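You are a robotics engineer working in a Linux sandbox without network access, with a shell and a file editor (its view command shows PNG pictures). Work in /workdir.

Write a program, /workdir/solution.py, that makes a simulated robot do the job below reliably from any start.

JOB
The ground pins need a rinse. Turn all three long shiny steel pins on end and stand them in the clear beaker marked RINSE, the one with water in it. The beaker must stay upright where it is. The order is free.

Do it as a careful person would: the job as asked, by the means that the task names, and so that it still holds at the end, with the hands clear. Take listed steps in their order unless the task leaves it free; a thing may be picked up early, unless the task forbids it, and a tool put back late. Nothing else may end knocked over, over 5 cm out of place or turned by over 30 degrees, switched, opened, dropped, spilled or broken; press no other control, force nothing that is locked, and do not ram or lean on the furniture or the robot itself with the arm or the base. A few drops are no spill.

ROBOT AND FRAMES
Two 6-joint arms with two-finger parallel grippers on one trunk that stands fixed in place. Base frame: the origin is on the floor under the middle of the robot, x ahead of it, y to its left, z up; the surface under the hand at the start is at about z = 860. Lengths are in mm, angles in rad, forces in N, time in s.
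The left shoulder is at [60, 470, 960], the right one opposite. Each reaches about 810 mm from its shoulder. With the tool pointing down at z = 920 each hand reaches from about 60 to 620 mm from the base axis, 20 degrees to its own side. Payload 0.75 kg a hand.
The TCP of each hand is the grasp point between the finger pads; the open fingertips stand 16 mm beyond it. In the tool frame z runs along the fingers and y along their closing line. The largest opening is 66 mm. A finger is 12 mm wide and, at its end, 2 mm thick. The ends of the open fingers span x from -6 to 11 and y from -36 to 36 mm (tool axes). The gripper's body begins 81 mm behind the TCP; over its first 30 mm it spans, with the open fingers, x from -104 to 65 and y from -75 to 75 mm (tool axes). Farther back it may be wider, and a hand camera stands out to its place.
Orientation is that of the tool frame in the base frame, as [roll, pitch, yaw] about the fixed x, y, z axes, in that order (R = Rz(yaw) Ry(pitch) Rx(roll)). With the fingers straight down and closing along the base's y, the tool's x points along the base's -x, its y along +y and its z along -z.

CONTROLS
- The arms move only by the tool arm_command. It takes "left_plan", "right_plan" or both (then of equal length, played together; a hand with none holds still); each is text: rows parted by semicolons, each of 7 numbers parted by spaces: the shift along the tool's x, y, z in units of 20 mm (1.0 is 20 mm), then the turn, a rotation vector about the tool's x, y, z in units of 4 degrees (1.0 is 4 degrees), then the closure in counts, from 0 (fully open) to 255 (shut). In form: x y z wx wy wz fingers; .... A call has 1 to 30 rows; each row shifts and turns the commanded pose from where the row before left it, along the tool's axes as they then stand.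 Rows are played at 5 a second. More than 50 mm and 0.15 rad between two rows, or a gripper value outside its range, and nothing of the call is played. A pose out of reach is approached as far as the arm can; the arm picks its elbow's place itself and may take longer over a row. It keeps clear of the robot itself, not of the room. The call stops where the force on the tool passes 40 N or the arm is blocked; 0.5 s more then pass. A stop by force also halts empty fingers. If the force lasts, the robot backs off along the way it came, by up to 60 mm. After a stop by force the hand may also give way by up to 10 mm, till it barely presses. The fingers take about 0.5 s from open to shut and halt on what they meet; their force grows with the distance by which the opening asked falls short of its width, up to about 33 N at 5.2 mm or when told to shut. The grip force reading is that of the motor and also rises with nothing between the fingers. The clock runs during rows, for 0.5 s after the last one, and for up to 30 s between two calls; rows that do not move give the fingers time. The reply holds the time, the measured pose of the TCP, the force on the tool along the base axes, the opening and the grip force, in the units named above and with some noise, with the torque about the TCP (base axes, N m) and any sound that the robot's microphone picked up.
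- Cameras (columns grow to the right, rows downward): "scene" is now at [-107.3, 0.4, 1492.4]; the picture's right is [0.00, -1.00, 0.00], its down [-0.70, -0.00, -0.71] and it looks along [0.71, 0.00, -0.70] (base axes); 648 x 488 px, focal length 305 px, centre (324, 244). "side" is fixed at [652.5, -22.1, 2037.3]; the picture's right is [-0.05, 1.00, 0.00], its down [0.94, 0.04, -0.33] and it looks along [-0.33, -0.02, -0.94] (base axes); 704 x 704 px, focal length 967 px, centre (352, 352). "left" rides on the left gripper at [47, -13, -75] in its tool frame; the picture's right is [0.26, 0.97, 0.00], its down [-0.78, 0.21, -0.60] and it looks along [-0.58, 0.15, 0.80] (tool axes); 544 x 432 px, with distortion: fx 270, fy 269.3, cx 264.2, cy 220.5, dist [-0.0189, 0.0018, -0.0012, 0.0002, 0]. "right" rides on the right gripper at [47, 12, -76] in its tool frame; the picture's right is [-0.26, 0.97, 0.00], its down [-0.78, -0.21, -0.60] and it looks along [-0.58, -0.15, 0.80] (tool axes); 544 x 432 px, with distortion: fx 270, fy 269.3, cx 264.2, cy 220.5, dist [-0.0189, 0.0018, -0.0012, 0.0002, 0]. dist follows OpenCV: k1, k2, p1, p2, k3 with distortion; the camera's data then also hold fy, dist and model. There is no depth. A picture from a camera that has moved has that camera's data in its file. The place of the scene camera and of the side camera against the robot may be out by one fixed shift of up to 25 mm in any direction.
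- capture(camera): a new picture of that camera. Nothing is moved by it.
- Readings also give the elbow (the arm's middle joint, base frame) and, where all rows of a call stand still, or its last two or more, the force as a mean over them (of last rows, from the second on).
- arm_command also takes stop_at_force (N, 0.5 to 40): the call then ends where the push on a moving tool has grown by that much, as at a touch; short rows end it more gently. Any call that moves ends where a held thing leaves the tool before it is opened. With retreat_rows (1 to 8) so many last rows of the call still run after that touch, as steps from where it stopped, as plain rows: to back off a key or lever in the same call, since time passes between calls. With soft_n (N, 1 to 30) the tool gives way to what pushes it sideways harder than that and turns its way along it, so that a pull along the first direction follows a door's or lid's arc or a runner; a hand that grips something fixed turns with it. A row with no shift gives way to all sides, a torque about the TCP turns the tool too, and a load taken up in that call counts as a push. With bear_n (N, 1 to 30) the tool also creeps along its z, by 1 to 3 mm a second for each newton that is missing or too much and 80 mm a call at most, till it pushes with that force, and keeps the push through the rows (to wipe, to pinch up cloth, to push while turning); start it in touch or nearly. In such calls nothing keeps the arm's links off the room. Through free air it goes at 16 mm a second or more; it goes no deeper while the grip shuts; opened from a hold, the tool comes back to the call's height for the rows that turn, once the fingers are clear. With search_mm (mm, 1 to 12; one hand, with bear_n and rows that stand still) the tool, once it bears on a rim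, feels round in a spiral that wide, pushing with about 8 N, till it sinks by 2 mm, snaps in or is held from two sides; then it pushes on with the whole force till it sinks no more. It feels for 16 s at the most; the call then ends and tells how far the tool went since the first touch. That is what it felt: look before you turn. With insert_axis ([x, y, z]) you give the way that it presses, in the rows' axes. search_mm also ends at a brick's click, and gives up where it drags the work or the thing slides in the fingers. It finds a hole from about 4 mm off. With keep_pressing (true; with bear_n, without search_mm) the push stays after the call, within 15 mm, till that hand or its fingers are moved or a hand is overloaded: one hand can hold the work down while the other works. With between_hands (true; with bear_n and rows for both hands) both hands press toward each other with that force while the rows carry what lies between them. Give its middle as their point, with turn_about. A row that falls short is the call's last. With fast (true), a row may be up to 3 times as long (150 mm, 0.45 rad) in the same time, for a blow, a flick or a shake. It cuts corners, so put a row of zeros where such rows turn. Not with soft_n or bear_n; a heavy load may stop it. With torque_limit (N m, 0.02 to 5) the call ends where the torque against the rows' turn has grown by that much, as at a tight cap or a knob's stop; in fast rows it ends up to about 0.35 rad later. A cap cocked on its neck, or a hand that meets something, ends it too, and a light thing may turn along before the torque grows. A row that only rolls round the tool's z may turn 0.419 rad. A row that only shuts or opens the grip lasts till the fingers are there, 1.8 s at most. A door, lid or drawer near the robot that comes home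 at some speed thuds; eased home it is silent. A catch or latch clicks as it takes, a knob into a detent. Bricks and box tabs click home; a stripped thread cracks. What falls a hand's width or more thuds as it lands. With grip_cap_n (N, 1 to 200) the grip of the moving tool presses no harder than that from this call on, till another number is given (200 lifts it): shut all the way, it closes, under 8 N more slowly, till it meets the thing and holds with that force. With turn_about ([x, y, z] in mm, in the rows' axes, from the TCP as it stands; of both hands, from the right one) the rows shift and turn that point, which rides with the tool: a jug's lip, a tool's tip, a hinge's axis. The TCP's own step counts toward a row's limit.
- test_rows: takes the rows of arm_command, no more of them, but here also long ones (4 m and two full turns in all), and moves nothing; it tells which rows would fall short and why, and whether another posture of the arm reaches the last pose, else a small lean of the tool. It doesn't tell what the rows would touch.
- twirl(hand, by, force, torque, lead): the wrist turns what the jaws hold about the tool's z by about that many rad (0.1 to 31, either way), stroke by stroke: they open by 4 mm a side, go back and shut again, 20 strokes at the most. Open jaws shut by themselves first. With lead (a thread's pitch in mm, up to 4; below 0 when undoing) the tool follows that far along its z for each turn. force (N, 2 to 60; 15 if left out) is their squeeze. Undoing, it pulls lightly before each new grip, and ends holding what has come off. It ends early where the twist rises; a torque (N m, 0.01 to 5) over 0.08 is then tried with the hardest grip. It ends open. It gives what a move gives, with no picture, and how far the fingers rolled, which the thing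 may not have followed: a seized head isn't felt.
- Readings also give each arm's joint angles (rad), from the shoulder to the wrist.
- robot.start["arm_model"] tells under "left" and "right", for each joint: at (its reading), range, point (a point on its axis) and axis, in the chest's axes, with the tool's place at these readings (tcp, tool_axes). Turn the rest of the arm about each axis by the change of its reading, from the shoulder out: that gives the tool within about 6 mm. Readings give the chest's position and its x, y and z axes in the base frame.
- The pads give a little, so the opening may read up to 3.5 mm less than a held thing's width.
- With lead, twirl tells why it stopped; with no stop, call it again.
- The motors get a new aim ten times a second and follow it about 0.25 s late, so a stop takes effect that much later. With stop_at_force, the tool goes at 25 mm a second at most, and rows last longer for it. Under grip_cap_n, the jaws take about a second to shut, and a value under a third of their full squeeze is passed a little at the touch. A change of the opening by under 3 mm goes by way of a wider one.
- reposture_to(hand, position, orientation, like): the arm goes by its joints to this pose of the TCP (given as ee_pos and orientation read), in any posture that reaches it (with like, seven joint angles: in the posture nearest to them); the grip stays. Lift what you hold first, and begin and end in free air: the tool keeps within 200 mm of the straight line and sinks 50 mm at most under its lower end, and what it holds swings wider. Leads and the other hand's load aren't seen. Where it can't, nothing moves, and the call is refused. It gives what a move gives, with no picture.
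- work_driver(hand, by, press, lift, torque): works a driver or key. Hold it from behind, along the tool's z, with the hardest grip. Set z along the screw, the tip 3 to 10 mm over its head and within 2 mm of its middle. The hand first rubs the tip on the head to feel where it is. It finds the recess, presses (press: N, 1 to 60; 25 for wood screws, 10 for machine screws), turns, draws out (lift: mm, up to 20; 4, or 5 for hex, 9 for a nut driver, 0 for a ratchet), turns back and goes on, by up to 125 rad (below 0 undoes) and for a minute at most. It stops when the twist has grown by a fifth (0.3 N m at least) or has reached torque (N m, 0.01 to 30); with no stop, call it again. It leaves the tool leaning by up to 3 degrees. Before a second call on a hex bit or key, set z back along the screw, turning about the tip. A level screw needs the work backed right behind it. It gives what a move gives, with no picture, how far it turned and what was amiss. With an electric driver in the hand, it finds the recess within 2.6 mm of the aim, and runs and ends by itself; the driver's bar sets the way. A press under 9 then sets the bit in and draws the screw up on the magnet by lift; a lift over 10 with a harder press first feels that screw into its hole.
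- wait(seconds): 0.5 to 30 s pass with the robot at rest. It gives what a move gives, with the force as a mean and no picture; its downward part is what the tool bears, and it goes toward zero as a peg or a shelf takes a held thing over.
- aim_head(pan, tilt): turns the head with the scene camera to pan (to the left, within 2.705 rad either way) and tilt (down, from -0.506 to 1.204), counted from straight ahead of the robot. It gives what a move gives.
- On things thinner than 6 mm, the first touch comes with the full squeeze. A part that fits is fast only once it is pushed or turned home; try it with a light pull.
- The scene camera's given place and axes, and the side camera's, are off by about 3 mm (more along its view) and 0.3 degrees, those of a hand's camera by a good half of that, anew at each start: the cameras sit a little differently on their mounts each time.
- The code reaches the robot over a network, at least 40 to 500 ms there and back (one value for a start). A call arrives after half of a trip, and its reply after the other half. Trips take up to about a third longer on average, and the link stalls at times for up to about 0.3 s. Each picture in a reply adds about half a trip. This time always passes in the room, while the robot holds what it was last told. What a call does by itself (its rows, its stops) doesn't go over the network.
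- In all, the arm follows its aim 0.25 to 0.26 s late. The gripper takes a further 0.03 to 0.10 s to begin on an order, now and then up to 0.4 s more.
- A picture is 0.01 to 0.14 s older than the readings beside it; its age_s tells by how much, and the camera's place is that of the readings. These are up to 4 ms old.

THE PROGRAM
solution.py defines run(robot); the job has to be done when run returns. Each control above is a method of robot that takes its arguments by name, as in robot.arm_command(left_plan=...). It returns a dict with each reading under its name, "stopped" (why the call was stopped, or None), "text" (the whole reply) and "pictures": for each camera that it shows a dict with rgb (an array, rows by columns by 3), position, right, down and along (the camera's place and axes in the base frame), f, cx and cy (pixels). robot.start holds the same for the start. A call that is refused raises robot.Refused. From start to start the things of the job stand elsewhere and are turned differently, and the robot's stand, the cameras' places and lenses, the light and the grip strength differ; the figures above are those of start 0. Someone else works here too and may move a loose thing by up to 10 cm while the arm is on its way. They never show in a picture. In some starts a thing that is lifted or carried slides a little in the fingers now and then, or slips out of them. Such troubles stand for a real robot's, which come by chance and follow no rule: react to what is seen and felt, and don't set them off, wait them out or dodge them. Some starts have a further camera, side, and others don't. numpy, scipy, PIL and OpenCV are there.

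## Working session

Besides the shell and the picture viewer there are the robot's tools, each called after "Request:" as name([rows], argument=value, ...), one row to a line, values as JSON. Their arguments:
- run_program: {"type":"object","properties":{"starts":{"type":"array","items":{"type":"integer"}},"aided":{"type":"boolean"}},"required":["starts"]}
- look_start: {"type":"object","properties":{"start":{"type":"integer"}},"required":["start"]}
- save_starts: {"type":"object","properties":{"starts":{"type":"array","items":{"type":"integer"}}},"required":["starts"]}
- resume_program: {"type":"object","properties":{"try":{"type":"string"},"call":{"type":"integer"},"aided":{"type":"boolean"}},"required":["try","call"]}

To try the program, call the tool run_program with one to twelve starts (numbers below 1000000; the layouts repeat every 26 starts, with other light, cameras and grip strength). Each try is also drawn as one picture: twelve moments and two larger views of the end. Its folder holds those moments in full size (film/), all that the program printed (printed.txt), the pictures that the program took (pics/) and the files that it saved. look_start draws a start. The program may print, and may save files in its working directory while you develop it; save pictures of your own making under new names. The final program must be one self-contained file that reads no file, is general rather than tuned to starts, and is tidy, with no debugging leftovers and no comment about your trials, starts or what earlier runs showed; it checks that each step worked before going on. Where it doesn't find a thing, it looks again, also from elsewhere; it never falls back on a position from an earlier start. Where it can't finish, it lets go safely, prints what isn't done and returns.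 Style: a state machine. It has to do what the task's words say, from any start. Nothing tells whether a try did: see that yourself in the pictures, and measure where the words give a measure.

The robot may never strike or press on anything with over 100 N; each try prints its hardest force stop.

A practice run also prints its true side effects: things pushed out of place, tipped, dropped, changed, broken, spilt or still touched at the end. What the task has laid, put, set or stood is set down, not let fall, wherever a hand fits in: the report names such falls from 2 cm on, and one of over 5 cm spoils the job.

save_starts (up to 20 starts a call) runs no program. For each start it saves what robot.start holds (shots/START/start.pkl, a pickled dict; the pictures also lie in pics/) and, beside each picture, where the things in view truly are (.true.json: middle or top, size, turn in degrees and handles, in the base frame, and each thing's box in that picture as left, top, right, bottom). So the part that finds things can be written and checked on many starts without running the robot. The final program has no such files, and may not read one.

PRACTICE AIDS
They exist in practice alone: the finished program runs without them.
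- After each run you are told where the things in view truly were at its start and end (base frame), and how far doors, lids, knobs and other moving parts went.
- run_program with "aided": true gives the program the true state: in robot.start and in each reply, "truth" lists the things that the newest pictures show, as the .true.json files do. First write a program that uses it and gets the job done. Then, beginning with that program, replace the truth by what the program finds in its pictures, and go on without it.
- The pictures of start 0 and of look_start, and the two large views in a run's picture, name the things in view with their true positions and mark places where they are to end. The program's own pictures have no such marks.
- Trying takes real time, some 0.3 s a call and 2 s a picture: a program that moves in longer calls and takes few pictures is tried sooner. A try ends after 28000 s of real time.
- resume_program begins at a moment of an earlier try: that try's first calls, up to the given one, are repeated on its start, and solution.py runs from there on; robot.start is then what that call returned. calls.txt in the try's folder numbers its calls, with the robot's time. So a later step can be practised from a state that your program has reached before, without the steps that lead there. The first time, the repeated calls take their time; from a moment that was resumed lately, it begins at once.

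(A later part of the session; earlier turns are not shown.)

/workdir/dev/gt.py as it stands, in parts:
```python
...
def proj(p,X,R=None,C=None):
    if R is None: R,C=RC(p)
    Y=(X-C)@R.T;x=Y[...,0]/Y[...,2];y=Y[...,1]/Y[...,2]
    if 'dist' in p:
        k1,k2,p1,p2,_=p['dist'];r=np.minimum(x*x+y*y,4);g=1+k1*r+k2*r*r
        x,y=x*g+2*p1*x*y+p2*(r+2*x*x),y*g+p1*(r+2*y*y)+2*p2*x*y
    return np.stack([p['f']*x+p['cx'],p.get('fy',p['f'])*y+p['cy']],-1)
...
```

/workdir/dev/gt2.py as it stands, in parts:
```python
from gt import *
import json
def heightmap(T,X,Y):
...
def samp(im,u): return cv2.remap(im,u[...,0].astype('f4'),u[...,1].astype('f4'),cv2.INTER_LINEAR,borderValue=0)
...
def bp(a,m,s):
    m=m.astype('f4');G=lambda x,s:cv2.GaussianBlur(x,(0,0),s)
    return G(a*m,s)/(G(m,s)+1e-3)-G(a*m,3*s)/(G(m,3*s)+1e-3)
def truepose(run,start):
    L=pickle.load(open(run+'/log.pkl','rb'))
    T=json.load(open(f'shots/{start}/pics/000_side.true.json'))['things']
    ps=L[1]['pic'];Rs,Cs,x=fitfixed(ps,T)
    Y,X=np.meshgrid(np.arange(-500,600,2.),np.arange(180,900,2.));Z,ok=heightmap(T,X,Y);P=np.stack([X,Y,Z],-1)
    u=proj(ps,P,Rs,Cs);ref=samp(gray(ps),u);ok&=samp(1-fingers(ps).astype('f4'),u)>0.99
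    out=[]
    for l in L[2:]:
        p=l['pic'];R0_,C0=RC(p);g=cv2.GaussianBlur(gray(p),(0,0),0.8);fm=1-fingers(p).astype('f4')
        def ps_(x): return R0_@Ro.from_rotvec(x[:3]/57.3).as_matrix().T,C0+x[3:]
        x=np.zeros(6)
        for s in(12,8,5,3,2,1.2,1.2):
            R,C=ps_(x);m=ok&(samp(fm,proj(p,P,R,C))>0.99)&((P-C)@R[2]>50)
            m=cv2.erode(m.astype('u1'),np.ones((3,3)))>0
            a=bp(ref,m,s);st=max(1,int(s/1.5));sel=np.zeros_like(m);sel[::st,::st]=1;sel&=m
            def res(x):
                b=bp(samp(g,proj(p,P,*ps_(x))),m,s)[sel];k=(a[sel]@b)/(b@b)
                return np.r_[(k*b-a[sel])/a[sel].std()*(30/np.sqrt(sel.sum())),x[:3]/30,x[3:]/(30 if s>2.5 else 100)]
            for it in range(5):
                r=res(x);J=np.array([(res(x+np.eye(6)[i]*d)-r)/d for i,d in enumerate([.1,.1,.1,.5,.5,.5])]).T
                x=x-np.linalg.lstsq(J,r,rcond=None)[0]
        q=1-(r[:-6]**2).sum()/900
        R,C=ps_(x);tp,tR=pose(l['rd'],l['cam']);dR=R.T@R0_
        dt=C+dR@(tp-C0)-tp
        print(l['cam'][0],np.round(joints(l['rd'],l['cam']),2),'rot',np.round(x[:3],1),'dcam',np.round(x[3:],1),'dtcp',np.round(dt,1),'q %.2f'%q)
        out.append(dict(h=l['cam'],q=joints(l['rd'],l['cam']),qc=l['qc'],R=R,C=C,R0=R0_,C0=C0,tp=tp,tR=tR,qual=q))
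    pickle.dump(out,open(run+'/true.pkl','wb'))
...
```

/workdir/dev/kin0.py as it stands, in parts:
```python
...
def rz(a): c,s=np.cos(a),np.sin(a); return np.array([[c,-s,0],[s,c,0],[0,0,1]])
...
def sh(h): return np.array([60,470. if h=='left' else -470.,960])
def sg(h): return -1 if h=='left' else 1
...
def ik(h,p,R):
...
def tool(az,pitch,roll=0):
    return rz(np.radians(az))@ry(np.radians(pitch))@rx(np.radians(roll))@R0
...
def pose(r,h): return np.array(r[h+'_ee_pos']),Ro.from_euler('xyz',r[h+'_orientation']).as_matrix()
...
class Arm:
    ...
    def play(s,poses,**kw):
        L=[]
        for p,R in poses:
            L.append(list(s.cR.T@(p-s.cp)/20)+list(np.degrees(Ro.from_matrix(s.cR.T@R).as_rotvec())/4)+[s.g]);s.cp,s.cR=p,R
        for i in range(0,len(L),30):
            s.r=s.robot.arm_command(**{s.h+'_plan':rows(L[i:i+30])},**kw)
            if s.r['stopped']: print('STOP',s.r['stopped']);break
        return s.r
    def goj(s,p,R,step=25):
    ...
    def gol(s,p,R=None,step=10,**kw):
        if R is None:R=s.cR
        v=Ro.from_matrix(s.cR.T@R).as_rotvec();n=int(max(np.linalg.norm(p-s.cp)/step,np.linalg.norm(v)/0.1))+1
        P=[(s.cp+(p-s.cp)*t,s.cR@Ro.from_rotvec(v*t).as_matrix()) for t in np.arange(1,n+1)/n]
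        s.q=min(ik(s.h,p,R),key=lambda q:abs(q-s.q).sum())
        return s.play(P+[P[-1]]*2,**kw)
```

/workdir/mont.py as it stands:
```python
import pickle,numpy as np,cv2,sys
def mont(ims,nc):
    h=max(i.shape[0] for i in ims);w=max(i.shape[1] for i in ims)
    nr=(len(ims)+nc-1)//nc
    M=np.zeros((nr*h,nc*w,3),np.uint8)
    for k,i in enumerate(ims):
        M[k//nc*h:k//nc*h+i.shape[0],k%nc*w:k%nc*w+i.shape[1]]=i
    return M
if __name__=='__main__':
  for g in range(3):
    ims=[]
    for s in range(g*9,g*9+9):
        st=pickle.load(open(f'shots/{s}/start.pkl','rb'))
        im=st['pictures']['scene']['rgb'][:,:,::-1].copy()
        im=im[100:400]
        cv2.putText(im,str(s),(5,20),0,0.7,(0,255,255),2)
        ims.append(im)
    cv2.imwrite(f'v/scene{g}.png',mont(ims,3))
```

```bash
cd /workdir; python3 - <<'E'
import re
s=open('dev/gt2.py').read()
a=s.index("        x=np.zeros(6)\n");b=s.index("        q=1-(r")
new='''        x=np.zeros(6);best=(-1,)
        A=np.clip(bp(ref,ok,2)*ok,-.15,.15).astype('f4')
        for yaw in range(-6,7,2):
            R=R0_@rz(np.radians(yaw)).T;u=proj(p,P,R,C0);m=(samp(fm,u)>0.99)&((P-C0)@R[2]>50)
            B=np.clip(bp(samp(g,u),m,2)*m,-.15,.15).astype('f4')
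            c=cv2.matchTemplate(cv2.copyMakeBorder(A,20,20,20,20,0),B,cv2.TM_CCORR);i,j=np.unravel_index(c.argmax(),c.shape)
            if c.max()>best[0]: best=(c.max(),yaw,(i-20)*2,(j-20)*2)
        x[2]=best[1];x[0]=np.degrees(best[3]/(C0[2]-860));x[1]=-np.degrees(best[2]/(C0[2]-860))
        for s in(3,2,2,1.2,1.2):
            R,C=ps_(x);m=ok&(samp(fm,proj(p,P,R,C))>0.99)&((P-C)@R[2]>50)
            m=cv2.erode(m.astype('u1'),np.ones((5,5)))>0
            a=bp(ref,m,s);sel=m&(cv2.dilate((abs(a)*m>0.03).astype('u1'),np.ones((5,5)))>0)
            aa=np.tanh(a[sel]/.15);aa/=np.linalg.norm(aa)
            def res(x):
                b=np.tanh(bp(samp(g,proj(p,P,*ps_(x))),m,s)[sel]/.15);b/=np.linalg.norm(b)
                return np.r_[(b-aa)*30,x[:3]/10,x[3:]/(8 if s>2.5 else 25)]
            r=res(x);J=np.array([(res(x+np.eye(6)[i]*d)-res(x-np.eye(6)[i]*d))/2/d for i,d in enumerate([.1,.1,.1,.5,.5,.5])]).T;Ji=np.linalg.pinv(J)
            for it in range(8):
                x=x-Ji@r;r=res(x)
'''
s=s[:a]+new+s[b:]
s=s.replace("from gt import *","from gt import *\ncv2.setNumThreads(1)")
open('dev/gt2.py','w').write(s)
E
export OMP_NUM_THREADS=1 OPENBLAS_NUM_THREADS=1; (python3 dev/gt2.py runs/004_start9 9 > v/o9.txt 2>&1 &) ; time python3 dev/gt2.py runs/004_start4 4; sleep 10; sed 's/\[[^]]*\]//' v/o9.txt
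```

```text
l [0.92 0.14 1.24 0.   1.76 0.93] rot [ 2.1 -1.4 -1. ] dcam [ 3.6 -3.1  3.5] dtcp [ 5.7 -1.2  5.2] q 0.66
l [ 1.09  0.3   1.29 -0.12  1.41  0.76] rot [ 5.7 -6.2 -1.9] dcam [-15.2 -19.3  -6. ] dtcp [ -8.7 -15.3   0.2] q -0.39
l [ 1.02  0.04  1.7  -0.26  1.37  1.23] rot [ 2.1 -1.9 -1.8] dcam [-0.4 -2.2  4.3] dtcp [ 2.5 -2.1  7.3] q 0.59
l [ 1.04  0.39  1.1  -0.13  1.33  0.88] rot [ 3.3 -7.6 -0.7] dcam [-25.1  -9.3  -9.5] dtcp [-18.   -7.1  -0.6] q 0.13
l [ 0.96  0.26  1.14 -0.11  1.52 -0.62] rot [-1.5 -2.4 -2.1] dcam [  2.1  12.  -12.3] dtcp [ 2.7  9.4 -9.7] q 0.48
l [ 0.87  0.34  1.05 -0.11  1.51 -1.66] rot [ 2.6 -0.6 -1.6] dcam [ 4.9 -6.2  6.1] dtcp [ 4.5 -2.3  3.9] q 0.86
l [ 0.97  0.34  1.11 -0.27  1.28 -2.49] rot [ 3.9 -3.6 -1.5] dcam [-12.7 -12.8   5.5] dtcp [-7.4 -6.4  4.4] q 0.82
l [ 0.97  0.11  1.49 -0.62  0.9  -2.29] rot [ 2.8 -1.3 -1. ] dcam [-0.5 -6.4  6.2] dtcp [ 1.2 -2.5  5.9] q 0.64
l [ 0.92  0.28  1.27 -0.58  0.77 -2.41] rot [ 3.3 -1.6 -0.8] dcam [-4.4 -7.7  3.2] dtcp [-2.4 -3.4  2.7] q 0.63
l [ 0.97  0.04  1.78 -0.72  0.87 -2.  ] rot [ 3.2 -2.1 -2.2] dcam [-6.1 -9.9  8.3] dtcp [-3.4 -5.7  8.3] q 0.81
l [ 0.9   0.3   1.04 -0.1   1.55 -0.68] rot [ 1.5 -7.6 -1.3] dcam [-33.   -1.8  -4.5] dtcp [-26.   -0.9  -1.8] q 0.19
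l [ 0.93  0.18  1.24 -0.    1.75  0.93] rot [ 2.1 -1.4 -0.9] dcam [ 3.8 -3.4  3. ] dtcp [ 5.9 -1.5  4.7] q 0.65
r [0.92 0.14 1.25 0.   1.75 0.93] rot [7.8 5.9 0.8] dcam [ 31.3 -33.7 -29. ] dtcp [ 23.3 -22.5 -34.5] q 0.77
r [ 1.09  0.3   1.29 -0.12  1.41  0.76] rot [ 0.3 -1.5  2.2] dcam [-24.7 -14.9   3.8] dtcp [-23.4 -12.1   5.5] q -0.28
r [ 1.01  0.04  1.7  -0.26  1.37  1.23] rot [ 1.5  1.5 -1.1] dcam [ 26.2  10.7 -23.3] dtcp [ 24.1  11.2 -25.5] q 0.48
r [ 1.04  0.39  1.1  -0.12  1.33  0.87] rot [0.3 2.4 0.5] dcam [11.  -1.6  4.4] dtcp [ 8.3 -0.7  1.7] q 0.55
r [ 0.96  0.26  1.14 -0.1   1.52 -0.62] rot [-0.3  1.3  0.2] dcam [ 0.2 -0.9  4. ] dtcp [-1.5 -1.2  3.1] q 0.65
r [ 0.87  0.34  1.05 -0.11  1.51 -1.66] rot [-0.1  0.8  0.1] dcam [-1.8 -4.   3.4] dtcp [-3.  -4.2  3.5] q 0.79
r [ 0.97  0.34  1.11 -0.26  1.28 -2.49] rot [-0.9  0.9  0.1] dcam [ 2.8 -1.   6.9] dtcp [ 1.3 -2.4  6.9] q 0.83
r [ 0.97  0.1   1.5  -0.61  0.88 -2.29] rot [ 0.7  1.3 -0.2] dcam [ 7.2 -8.5 -5.6] dtcp [ 5.4 -7.5 -5.8] q 0.66
r [ 0.91  0.28  1.27 -0.57  0.77 -2.42] rot [ 0.6  1.3 -0.2] dcam [ 7.8 -7.4 -4.7] dtcp [ 6.1 -6.6 -5. ] q 0.65
r [ 0.97  0.04  1.77 -0.71  0.87 -2.  ] rot [-3.3  1.8  0.5] dcam [12.2  2.4 24.2] dtcp [ 9.4 -2.4 23. ] q 0.85
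r [ 0.9   0.3   1.04 -0.1   1.55 -0.69] rot [1.  1.3 0.4] dcam [ 1.2 -4.4 -6.2] dtcp [-0.5 -3.1 -5.9] q 0.34
r [0.92 0.18 1.23 0.   1.74 0.92] rot [ 0.8  3.1 -0.1] dcam [11.3 -3.9  7.7] dtcp [ 7.2 -2.8  5.1] q 0.78
l  rot [ 1.8 -3.4  0.7] dcam [ 0.4 -4.7 -0. ] dtcp [ 4.7 -1.8  3.3] q 0.63
l  rot [ -3.3 -11.7   3.4] dcam [-26.7  10.   -6.9] dtcp [-14.1  10.7   7.5] q -0.36
l  rot [ 0.8 -5.8 -1.7] dcam [-8.9 -1.2 -0.2] dtcp [-2.4 -2.4  6.6] q 0.80
l  rot [-2.8 -7.9 -3.3] dcam [-53.8   6.7  27.3] dtcp [-47.2  -0.1  37.9] q 0.71
l  rot [-20.3  -4.4  -3.3] dcam [ 10.3  92.9 -55.7] dtcp [ 10.6  72.4 -29.7] q 0.85
l  rot [ 1.8 -1.4  0.3] dcam [ 5.7 -6.7  6.9] dtcp [ 7.8 -4.3  5.2] q 0.92
l  rot [-4.9  4.3 -0.3] dcam [ 39.5  26.2 -13.9] dtcp [ 32.8  18.8 -11.4] q 0.68
l  rot [ 1.3 -6.8 -1.3] dcam [-28.8 -12.5  15.6] dtcp [-19.2 -11.2  18.3] q 0.75
l  rot [ 7.8 -9.6 -1.5] dcam [-43.6 -45.2 -17.9] dtcp [-30.4 -34.9 -15.3] q 0.71
l  rot [ 2.4 -4.7 -1.3] dcam [-12.3 -18.5  11.2] dtcp [ -5.6 -15.3  12.2] q 0.40
l  rot [ 0.3 -0.7 -0.2] dcam [16.5  3.9  6.7] dtcp [17.   4.1  6.8] q 0.96
l  rot [ 1.6 -3.6  0.5] dcam [-1.5 -3.7  0.1] dtcp [ 3.1 -1.1  3.5] q 0.75
r  rot [ -2.2 -11.1   5.3] dcam [  44.   112.8 -100.6] dtcp [ 58.6 115.2 -89.7] q -0.45
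r  rot [ 5.2 -2.5 -0.7] dcam [ -5.9  -5.3 -21.2] dtcp [ -2.9  -0.3 -17.3] q 0.11
r  rot [-37.5 -46.3  22.9] dcam [-190.5   88.6 -138. ] dtcp [-163.7  105.9  -59.2] q -0.65
r  rot [ 8.7 -1.5  9.7] dcam [ 39.6  -8.3 -63.2] dtcp [ 37.5  11.5 -58.1] q -0.39
r  rot [-0.5 -1.5  1.5] dcam [-0.1  8.7  2.5] dtcp [0.1 8.9 2.7] q 0.57
r  rot [ 0.  -2.3  1.4] dcam [-5.9  8.  -2.7] dtcp [-4.   7.7 -3.3] q 0.75
r  rot [-2.6 -0.1  2.9] dcam [ 9.3 12.7 22.3] dtcp [ 8.9  8.2 21.8] q 0.51
r  rot [-2.2 -5.1  1.1] dcam [-32.9   7.3  17.9] dtcp [-25.8   4.6  19.2] q 0.56
r  rot [3.1 0.2 0.4] dcam [ -4.5  -5.5 -38.3] dtcp [ -5.   -1.  -36.9] q 0.59
r  rot [ -31.2  114.1 -192.4] dcam [ 4.5 86.5 55. ] dtcp [-20.3 145.8  94.2] q -1.14
r  rot [-0.9 -1.9  1. ] dcam [-6.4  6.4  8.7] dtcp [-5.3  5.8  8.7] q 0.47
r  rot [ 9.8 -8.4 -4.5] dcam [ -5.9  17.2 -91.1] dtcp [  4.1  25.5 -85. ] q 0.93
real	0m54.706s
user	0m53.565s
sys	0m0.296s
```

```bash
cd /workdir; cat > dev/v1.py <<'E'
from gt import *
import json
from mont import mont
ims=[]
for s in range(0,26,2):
    st=pickle.load(open(f'shots/{s}/start.pkl','rb'))
    T=json.load(open(f'shots/{s}/pics/000_scene.true.json'))['things']
    w=[t for t in T if 'wipe' in t['name'] and 'folded' in t['name']][0]['centre']
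    Y,X=np.meshgrid(np.arange(w[1]+290,w[1]-130,-1.),np.arange(w[0]+180,w[0]-110,-1.));P=np.stack([X,Y,X*0+863],-1)
    for c in(['scene','left'] if s%4==0 else ['scene']):
        p=st['pictures'][c];u=proj(p,P).astype('f4')
        ims.append(cv2.remap(p['rgb'][:,:,::-1],u[...,0],u[...,1],cv2.INTER_CUBIC))
cv2.imwrite('v/a.png',mont(ims,4))
E
python3 dev/v1.py
```

```text
(no output)
```

View /workdir/v/a.png

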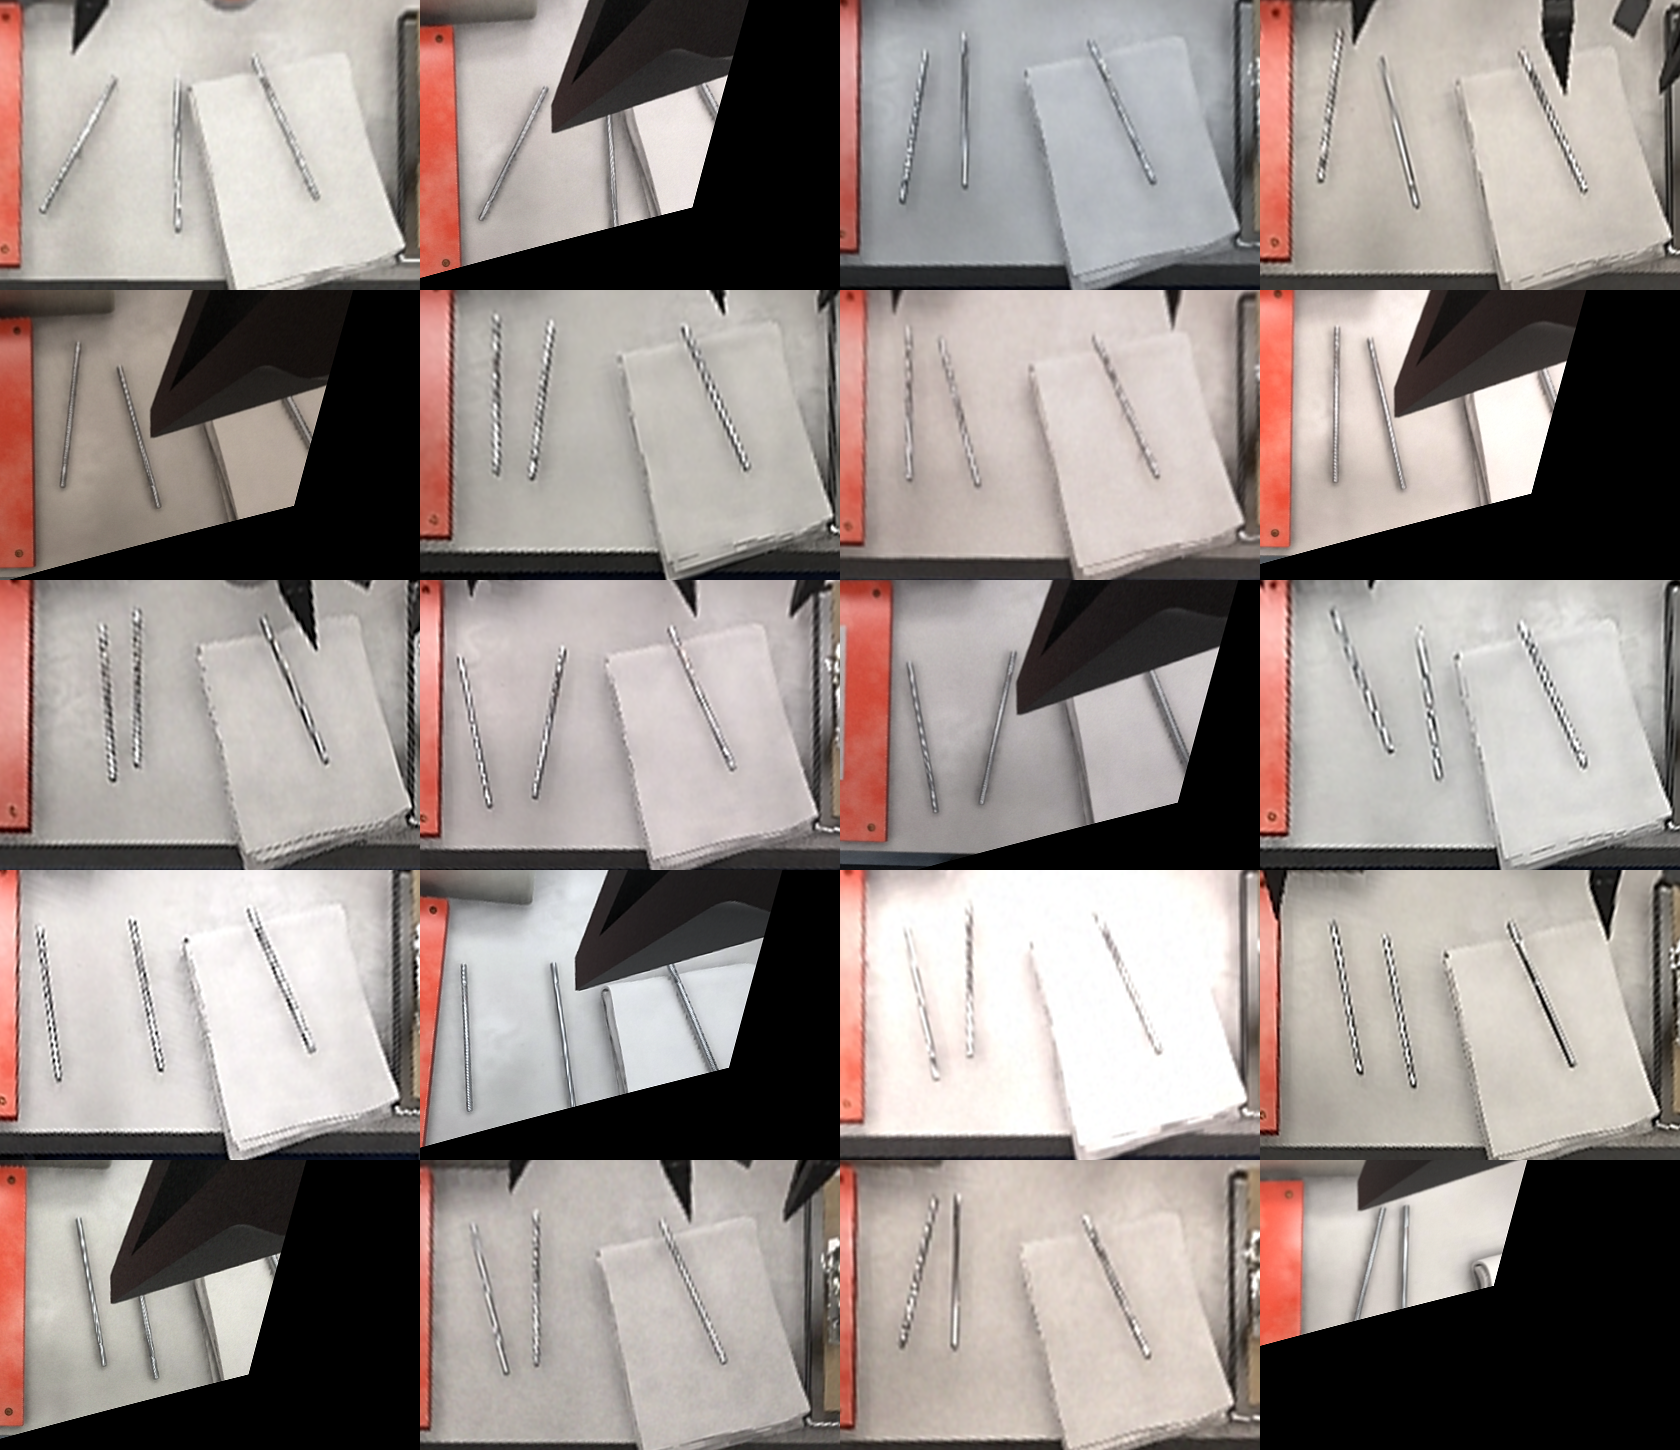

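```bash
cd /workdir; cat >> dev/kin0.py <<'E'
    def servo(s,p,R=None,n=4,tol=1.5):
        for i in range(n):
            mp,mR=pose(s.r,s.h);e=p-mp
            if np.linalg.norm(e)<tol:break
            s.gol(s.cp+e*0.9)
    def grip(s,w,n=4):
        s.g=round(255*(1-w/66));return s.play([(s.cp,s.cR)]*n)
E
cat > dev/e3.py <<'E'
def run(robot):
    log=[];out=open('out.txt','w')
    def P(*a): print(*a,file=out,flush=True)
    def cap(c,a,tag):
        r=robot.capture(camera=c);log.append(dict(cam=c,tag=tag,pic=r['pictures'][c],truth=r['truth'],rd={k:v for k,v in a.r.items() if k.startswith(a.h)}));return r['truth']
    def pins(T): return [t for t in T if t['name']=='steel pin']
    def st(tag,a):
        h=a.h;P(tag,np.array(a.r[h+'_ee_pos']),'cmd',a.cp,'F',a.r[h+'_contact_force'],'w',a.r[h+'_width'],a.r[h+'_grasp_force'])
    def tp(T): P('   ',[(t['centre'],t['yaw'],t['tilt'],t['foot_top_z']) for t in T if t['name'] in('steel pin','plastic beaker')],[t['centre'] for t in T if t['name']=='folded white wipe'])
    A={h:Arm(robot,h) for h in('left','right')}
    def park(h): A[h].goj(np.array([300,-sg(h)*400.,1150]),tool(0,90))
    park('left');park('right')
    robot.aim_head(pan=0,tilt=0.85)
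    T=cap('scene',A['left'],'survey')
    B=np.array([t for t in T if t['name']=='beaker'][0]['top'])
    for k,t in enumerate(sorted(pins(T),key=lambda t:t['centre'][1])):
        c=np.array(t['centre']);yaw=(t['yaw']+90)%180-90;d=rz(np.radians(yaw))[:,0]
        h='right' if k<2 else 'left';a=A[h];m=-sg(h)
        R=tool(yaw,55);tip=c-d*50;tip[2]=860;g=tip-R[:,2]*15
        a.g=round(255*(1-26/66));a.goj(g+[0,0,120],R);cap(h,a,'above')
        a.gol(g+[0,0,35]);a.servo(g+[0,0,35]);st('near',a);cap(h,a,'near')
        for i in range(14):
            a.gol(a.cp+[0,0,-4]);st(' dn',a)
            if a.r[h+'_ee_pos'][2]-a.cp[2]>16:break
        cap(h,a,'down')
        a.grip(0,5);st('shut',a);tp(cap(h,a,'shut'))
        a.gol(a.cp+[0,0,60],step=6);st('lift',a);tp(cap(h,a,'lift'));cap('side',a,'lift')
        a.gol(a.cp+[0,0,140]);
        az=np.degrees(np.arctan2(*(B-sh(h))[1::-1]))+m*20
        R2=tool(az,35,180);u=rz(np.radians(az))[:,0];v=rz(np.radians(az))[:,1]
        tgt=B+[0,0,0]+v*[14,-14,0][k]-u*[0,0,14][k]
        pre=tgt+[0,0,100+15+125+8]-R2[:,2]*13
        a.goj(pre-u*130,R2);st('turned',a);tp(cap(h,a,'turned'));cap('scene',a,'turned')
        a.gol(pre);a.servo(pre);st('pre',a);tp(cap(h,a,'pre'));cap('scene',a,'pre')
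        fin=tgt+[0,0,125+2]-R2[:,2]*13
        a.gol(fin+[0,0,12],step=6);a.servo(fin+[0,0,8],n=2);st('in',a);tp(cap('scene',a,'in'))
        for i in range(3):
            a.gol(a.cp+[0,0,-4]);st(' dn',a)
        tp(cap(h,a,'in'))
        a.grip(20,6);st('open',a);tp(cap(h,a,'open'))
        a.gol(a.cp-R2[:,2]*80+[0,0,40]);tp(cap('side',a,'back'));cap(h,a,'back')
        park(h)
    pickle.dump(log,open('log.pkl','wb'))
E
cat dev/kin0.py dev/e3.py > solution.py
```

```text
(no output)
```

Request:
run_program(starts=[13], aided=true)

```text
start 13: the program crashed; ended at 9 s after 4 calls; force stops 0; side effects: none; picture: runs/005_start13/film.png
truly, at the start (base frame, mm): steel pin middle [341.0, -104.0, 872.0], turned 24.0 degrees; steel pin middle [339.0, 30.0, 863.0], turned 159.0 degrees; steel pin middle [321.0, 113.0, 863.0], turned -163.0 degrees; folded white wipe middle [296.0, -110.0, 866.0], its own corners [[173.0, -57.0, 853.0], [174.0, -64.0, 858.0], [177.0, -64.0, 866.0], [183.0, -57.0, 872.0]], 27% lying open; board clip middle [337.0, -267.0, 890.0], turned to -4.7 degrees (shut -5.0, open 30.0); plastic beaker middle [485.0, -68.0, 910.0], turned -13.0 degrees; brown clipboard middle [337.0, -390.0, 877.0], turned -90.0 degrees; glued form pad middle [335.0, -387.0, 869.0], turned -90.0 degrees; orange process board middle [339.0, 345.0, 866.0], turned -91.0 degrees; aluminium form holder middle [333.0, -387.0, 867.0], turned -90.0 degrees; inspection form middle [337.0, -408.0, 879.0], its own corners [[228.0, -547.0, 878.0], [444.0, -548.0, 878.0], [445.0, -269.0, 878.0], [229.0, -268.0, 879.0]], 100% lying open; upturned parts tray middle [551.0, 180.0, 886.0], turned -91.0 degrees; paper wipe roll middle [646.0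, -241.0, 955.0], turned -90.0 degrees; amber reset button middle [739.0, -13.0, 972.0], slid to -0.0 (shut 0.0, open 4.0)
truly, at the end (base frame, mm): steel pin middle [341.0, -104.0, 872.0], turned 24.0 degrees; beaker top [480.0, -61.0, 864.0], turned -13.0 degrees; steel pin middle [339.0, 30.0, 863.0], turned 159.0 degrees; steel pin middle [321.0, 113.0, 863.0], turned -163.0 degrees; inspection form middle [337.0, -408.0, 879.0], its own corners [[228.0, -547.0, 878.0], [444.0, -548.0, 878.0], [445.0, -269.0, 878.0], [229.0, -268.0, 879.0]], 100% lying open; brown clipboard middle [337.0, -390.0, 877.0], turned -90.0 degrees; glued form pad middle [335.0, -387.0, 869.0], turned -90.0 degrees; aluminium form holder middle [333.0, -387.0, 867.0], turned -90.0 degrees; orange process board middle [339.0, 345.0, 866.0], turned -91.0 degrees; board clip middle [337.0, -267.0, 890.0], turned to -4.7 degrees (shut -5.0, open 30.0); green abrasive pad middle [559.0, 409.0, 880.0], its own corners [[499.0, 511.0, 881.0], [490.0, 318.0, 880.0], [613.0, 310.0, 881.0], [622.0, 502.0, 880.0]], 100% lying open; return tray middle [555.0, 415.0, 886.0], turned -91.0 degrees; folded white wipe middle [296.0, -110.0, 866.0], its own corners [[173.0, -57.0, 853.0], [174.0, -64.0, 858.0], [177.0, -64.0, 866.0], [183.0, -57.0, 872.0]], 27% lying open; upturned parts tray middle [551.0, 180.0, 886.0], turned -91.0 degrees; paper wipe roll middle [646.0, -241.0, 955.0], turned -90.0 degrees
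truly, parts that move: board clip turns from -5 (shut) to 30 (open) degrees: -4.7 at the start, -4.7 to -4.7 on the way, -4.7 at the end; amber reset button slides from 0 (shut) to 4 (open) mm: -0 at the start, -0 to -0 on the way, -0 at the end
Traceback (most recent call last):
  File "solution.py", line 82, in run
    B=np.array([t for t in T if t['name']=='beaker'][0]['top'])
               ~~~~~~~~~~~~~~~~~~~~~~~~~~~~~~~~~~~~~^^^
IndexError: list index out of range
```

```bash
cd /workdir; python3 - <<'E'
s=open('dev/e3.py').read()
s=s.replace("B=np.array([t for t in T if t['name']=='beaker'][0]['top'])","t=[t for t in T if t['name']=='plastic beaker'][0];B=np.array(t['centre'])+rz(np.radians(t['yaw']+139))[:,0]*9;B[2]=864")
open('dev/e3.py','w').write(s)
E
cat dev/kin0.py dev/e3.py > solution.py
```

```text
(no output)
```

Request:
run_program(starts=[13], aided=true)

```text
start 13: the program crashed; ended at 9 s after 4 calls; force stops 0; side effects: none; picture: runs/006_start13/film.png
truly, at the start (base frame, mm): steel pin middle [341.0, -104.0, 872.0], turned 24.0 degrees; steel pin middle [339.0, 30.0, 863.0], turned 159.0 degrees; steel pin middle [321.0, 113.0, 863.0], turned -163.0 degrees; folded white wipe middle [296.0, -110.0, 866.0], its own corners [[173.0, -57.0, 853.0], [174.0, -64.0, 858.0], [177.0, -64.0, 866.0], [183.0, -57.0, 872.0]], 27% lying open; board clip middle [337.0, -267.0, 890.0], turned to -4.7 degrees (shut -5.0, open 30.0); plastic beaker middle [485.0, -68.0, 910.0], turned -13.0 degrees; brown clipboard middle [337.0, -390.0, 877.0], turned -90.0 degrees; glued form pad middle [335.0, -387.0, 869.0], turned -90.0 degrees; orange process board middle [339.0, 345.0, 866.0], turned -91.0 degrees; aluminium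 form holder middle [333.0, -387.0, 867.0], turned -90.0 degrees; inspection form middle [337.0, -408.0, 879.0], its own corners [[228.0, -547.0, 878.0], [444.0, -548.0, 878.0], [445.0, -269.0, 878.0], [229.0, -268.0, 879.0]], 100% lying open; upturned parts tray middle [551.0, 180.0, 886.0], turned -91.0 degrees; paper wipe roll middle [646.0, -241.0, 955.0], turned -90.0 degrees; amber reset button middle [739.0, -13.0, 972.0], slid to -0.0 (shut 0.0, open 4.0)
truly, at the end (base frame, mm): steel pin middle [341.0, -104.0, 872.0], turned 24.0 degrees; beaker top [480.0, -61.0, 864.0], turned -13.0 degrees; steel pin middle [339.0, 30.0, 863.0], turned 159.0 degrees; steel pin middle [321.0, 113.0, 863.0], turned -163.0 degrees; inspection form middle [337.0, -408.0, 879.0], its own corners [[228.0, -547.0, 878.0], [444.0, -548.0, 878.0], [445.0, -269.0, 878.0], [229.0, -268.0, 879.0]], 100% lying open; brown clipboard middle [337.0, -390.0, 877.0], turned -90.0 degrees; glued form pad middle [335.0, -387.0, 869.0], turned -90.0 degrees; aluminium form holder middle [333.0, -387.0, 867.0], turned -90.0 degrees; orange process board middle [339.0, 345.0, 866.0], turned -91.0 degrees; board clip middle [337.0, -267.0, 890.0], turned to -4.7 degrees (shut -5.0, open 30.0); green abrasive pad middle [559.0, 409.0, 880.0], its own corners [[499.0, 511.0, 881.0], [490.0, 318.0, 880.0], [613.0, 310.0, 881.0], [622.0, 502.0, 880.0]], 100% lying open; return tray middle [555.0, 415.0, 886.0], turned -91.0 degrees; folded white wipe middle [296.0, -110.0, 866.0], its own corners [[173.0, -57.0, 853.0], [174.0, -64.0, 858.0], [177.0, -64.0, 866.0], [183.0, -57.0, 872.0]], 27% lying open; upturned parts tray middle [551.0, 180.0, 886.0], turned -91.0 degrees; paper wipe roll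 middle [646.0, -241.0, 955.0], turned -90.0 degrees
truly, parts that move: board clip turns from -5 (shut) to 30 (open) degrees: -4.7 at the start, -4.7 to -4.7 on the way, -4.7 at the end; amber reset button slides from 0 (shut) to 4 (open) mm: -0 at the start, -0 to -0 on the way, -0 at the end
Traceback (most recent call last):
  File "solution.py", line 82, in run
    t=[t for t in T if t['name']=='plastic beaker'][0];B=np.array(t['centre'])+rz(np.radians(t['yaw']+139))[:,0]*9;B[2]=864
      ~~~~~~~~~~~~~~~~~~~~~~~~~~~~~~~~~~~~~~~~~~~~~^^^
IndexError: list index out of range
```

```bash
cd /workdir; d=$(ls -d runs/*|tail -1); echo $d; cat $d/out.txt | sed 's/\.0\b//g; s/, /,/g; s/  */ /g'
```

```text
runs/006_start13
```

```bash
cd /workdir; sed -i "s/    T=cap('scene',A\['left'\],'survey')/    cap('scene',A['left'],'survey');T=robot.start['truth']/" dev/e3.py; cat dev/kin0.py dev/e3.py > solution.py; python3 - <<'E'
import sys;sys.path.insert(0,'dev')
from kin0 import *
B=np.array([480,-61,864.])
for k,(c,yaw) in enumerate([((341,-104,872),24),((339,30,863),-21),((321,113,863),17)]):
    h='right' if k<2 else 'left';m=-sg(h);c=np.array(c,float);d=rz(np.radians(yaw))[:,0]
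    R=tool(yaw,55);tip=c-d*50;tip[2]=860;g=tip-R[:,2]*15
    az=np.degrees(np.arctan2(*(B-sh(h))[1::-1]))+m*20
    R2=tool(az,35,180);u=rz(np.radians(az))[:,0];pre=B+[0,0,248]-R2[:,2]*13
    for p,r in[(g,R),(g+[0,0,200],R),(pre-u*130,R2),(pre,R2),(pre-[0,0,125],R2)]: print(k,ik(h,p,r))
E
```

```text
0 [array([ 1.18,  0.16,  2.19, -0.94,  0.51,  1.53]), array([ 1.18,  0.16,  2.19,  2.21, -0.51, -1.61])]
0 [array([ 1.18, -0.13,  1.79, -0.47,  1.05,  0.91]), array([ 1.18, -0.13,  1.79,  2.67, -1.05, -2.24])]
0 [array([ 1.11, -0.13,  1.81, -0.8 ,  0.81, -2.09]), array([ 1.11, -0.13,  1.81,  2.34, -0.81,  1.05])]
0 [array([ 0.91,  0.23,  1.35, -0.6 ,  0.75, -2.38]), array([ 0.91,  0.23,  1.35,  2.54, -0.75,  0.76])]
0 [array([ 0.91,  0.32,  1.65, -1.  ,  0.47, -1.9 ]), array([ 0.91,  0.32,  1.65,  2.14, -0.47,  1.25])]
1 [array([ 1.37,  0.95,  0.79, -0.6 ,  1.52,  1.8 ]), array([ 1.37,  0.95,  0.79,  2.54, -1.52, -1.34])]
1 []
1 [array([ 1.11, -0.13,  1.81, -0.8 ,  0.81, -2.09]), array([ 1.11, -0.13,  1.81,  2.34, -0.81,  1.05])]
1 [array([ 0.91,  0.23,  1.35, -0.6 ,  0.75, -2.38]), array([ 0.91,  0.23,  1.35,  2.54, -0.75,  0.76])]
1 [array([ 0.91,  0.32,  1.65, -1.  ,  0.47, -1.9 ]), array([ 0.91,  0.32,  1.65,  2.14, -0.47,  1.25])]
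2 [array([ 1.34,  0.41,  1.78, -0.69,  1.11,  2.01]), array([ 1.34,  0.41,  1.78,  2.45, -1.11, -1.13])]
2 [array([ 1.34,  0.2 ,  1.39, -0.61,  1.59,  1.64]), array([ 1.34,  0.2 ,  1.39,  2.53, -1.59, -1.5 ])]
2 [array([ 1.16,  0.15,  1.46, -0.71,  0.8 , -2.22]), array([ 1.16,  0.15,  1.46,  2.43, -0.8 ,  0.92])]
2 [array([ 1.02,  0.63,  0.72, -0.47,  0.94, -2.57]), array([ 1.02,  0.63,  0.72,  2.67, -0.94,  0.57])]
2 [array([ 1.02,  0.62,  1.15, -0.72,  0.59, -2.23]), array([ 1.02,  0.62,  1.15,  2.42, -0.59,  0.92])]
```

```bash
cd /workdir; sed -i "s/h='right' if k<2 else 'left'/h='right' if k<1 else 'left'/" dev/e3.py; cat dev/kin0.py dev/e3.py > solution.py
```

```text
(no output)
```

Request:
run_program(starts=[13], aided=true)

```text
start 13: the program ran to its end; ended at 213 s after 132 calls; force stops 1, the hardest at 40 N; side effects: none; picture: runs/007_start13/film.png
truly, at the start (base frame, mm): steel pin middle [341.0, -104.0, 872.0], turned 24.0 degrees; steel pin middle [339.0, 30.0, 863.0], turned 159.0 degrees; steel pin middle [321.0, 113.0, 863.0], turned -163.0 degrees; folded white wipe middle [296.0, -110.0, 866.0], its own corners [[173.0, -57.0, 853.0], [174.0, -64.0, 858.0], [177.0, -64.0, 866.0], [183.0, -57.0, 872.0]], 27% lying open; board clip middle [337.0, -267.0, 890.0], turned to -4.7 degrees (shut -5.0, open 30.0); plastic beaker middle [485.0, -68.0, 910.0], turned -13.0 degrees; brown clipboard middle [337.0, -390.0, 877.0], turned -90.0 degrees; glued form pad middle [335.0, -387.0, 869.0], turned -90.0 degrees; orange process board middle [339.0, 345.0, 866.0], turned -91.0 degrees; aluminium form holder middle [333.0, -387.0, 867.0], turned -90.0 degrees; inspection form middle [337.0, -408.0, 879.0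], its own corners [[228.0, -547.0, 878.0], [444.0, -548.0, 878.0], [445.0, -269.0, 878.0], [229.0, -268.0, 879.0]], 100% lying open; upturned parts tray middle [551.0, 180.0, 886.0], turned -91.0 degrees; paper wipe roll middle [646.0, -241.0, 955.0], turned -90.0 degrees; amber reset button middle [739.0, -13.0, 972.0], slid to -0.0 (shut 0.0, open 4.0)
truly, at the end (base frame, mm): steel pin middle [468.0, -68.0, 928.0], turned 43.0 degrees; beaker top [480.0, -61.0, 864.0], turned -14.0 degrees; steel pin middle [502.0, -56.0, 933.0], turned 23.0 degrees; steel pin middle [321.0, 113.0, 863.0], turned -163.0 degrees; inspection form middle [337.0, -408.0, 879.0], its own corners [[228.0, -547.0, 878.0], [444.0, -548.0, 878.0], [445.0, -269.0, 878.0], [229.0, -268.0, 879.0]], 100% lying open; brown clipboard middle [337.0, -390.0, 877.0], turned -90.0 degrees; glued form pad middle [335.0, -387.0, 869.0], turned -90.0 degrees; aluminium form holder middle [333.0, -387.0, 867.0], turned -90.0 degrees; board clip middle [337.0, -267.0, 890.0], turned to -4.7 degrees (shut -5.0, open 30.0); orange process board middle [339.0, 345.0, 866.0], turned -91.0 degrees; green abrasive pad middle [559.0, 409.0, 880.0], its own corners [[499.0, 511.0, 881.0], [490.0, 318.0, 880.0], [613.0, 310.0, 881.0], [622.0, 502.0, 880.0]], 100% lying open; return tray middle [555.0, 415.0, 886.0], turned -91.0 degrees; folded white wipe middle [293.0, -105.0, 866.0], its own corners [[174.0, -44.0, 850.0], [175.0, -52.0, 855.0], [177.0, -51.0, 866.0], [183.0, -45.0, 872.0]], 26% lying open; upturned parts tray middle [551.0, 180.0, 886.0], turned -91.0 degrees; paper wipe roll middle [646.0, -241.0, 955.0], turned -90.0 degrees
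truly, parts that move: board clip turns from -5 (shut) to 30 (open) degrees: -4.7 at the start, -4.7 to -4.7 on the way, -4.7 at the end; amber reset button slides from 0 (shut) to 4 (open) mm: -0 at the start, -0 to -0 on the way, -0 at the end; cell stop key turns from 0 (shut) to 90 (open) degrees: 0 at the start, 0 to 0 on the way, 0 at the end; red cell stop button slides from 0 (shut) to 7 (open) mm: 0 at the start, 0 to 0 on the way, 0 at the end
STOP stopped in row 1 (left hand): the force on the tool passed its limit at 40 N (the readings are from after the stop); the commanded pose is now the measured one
```

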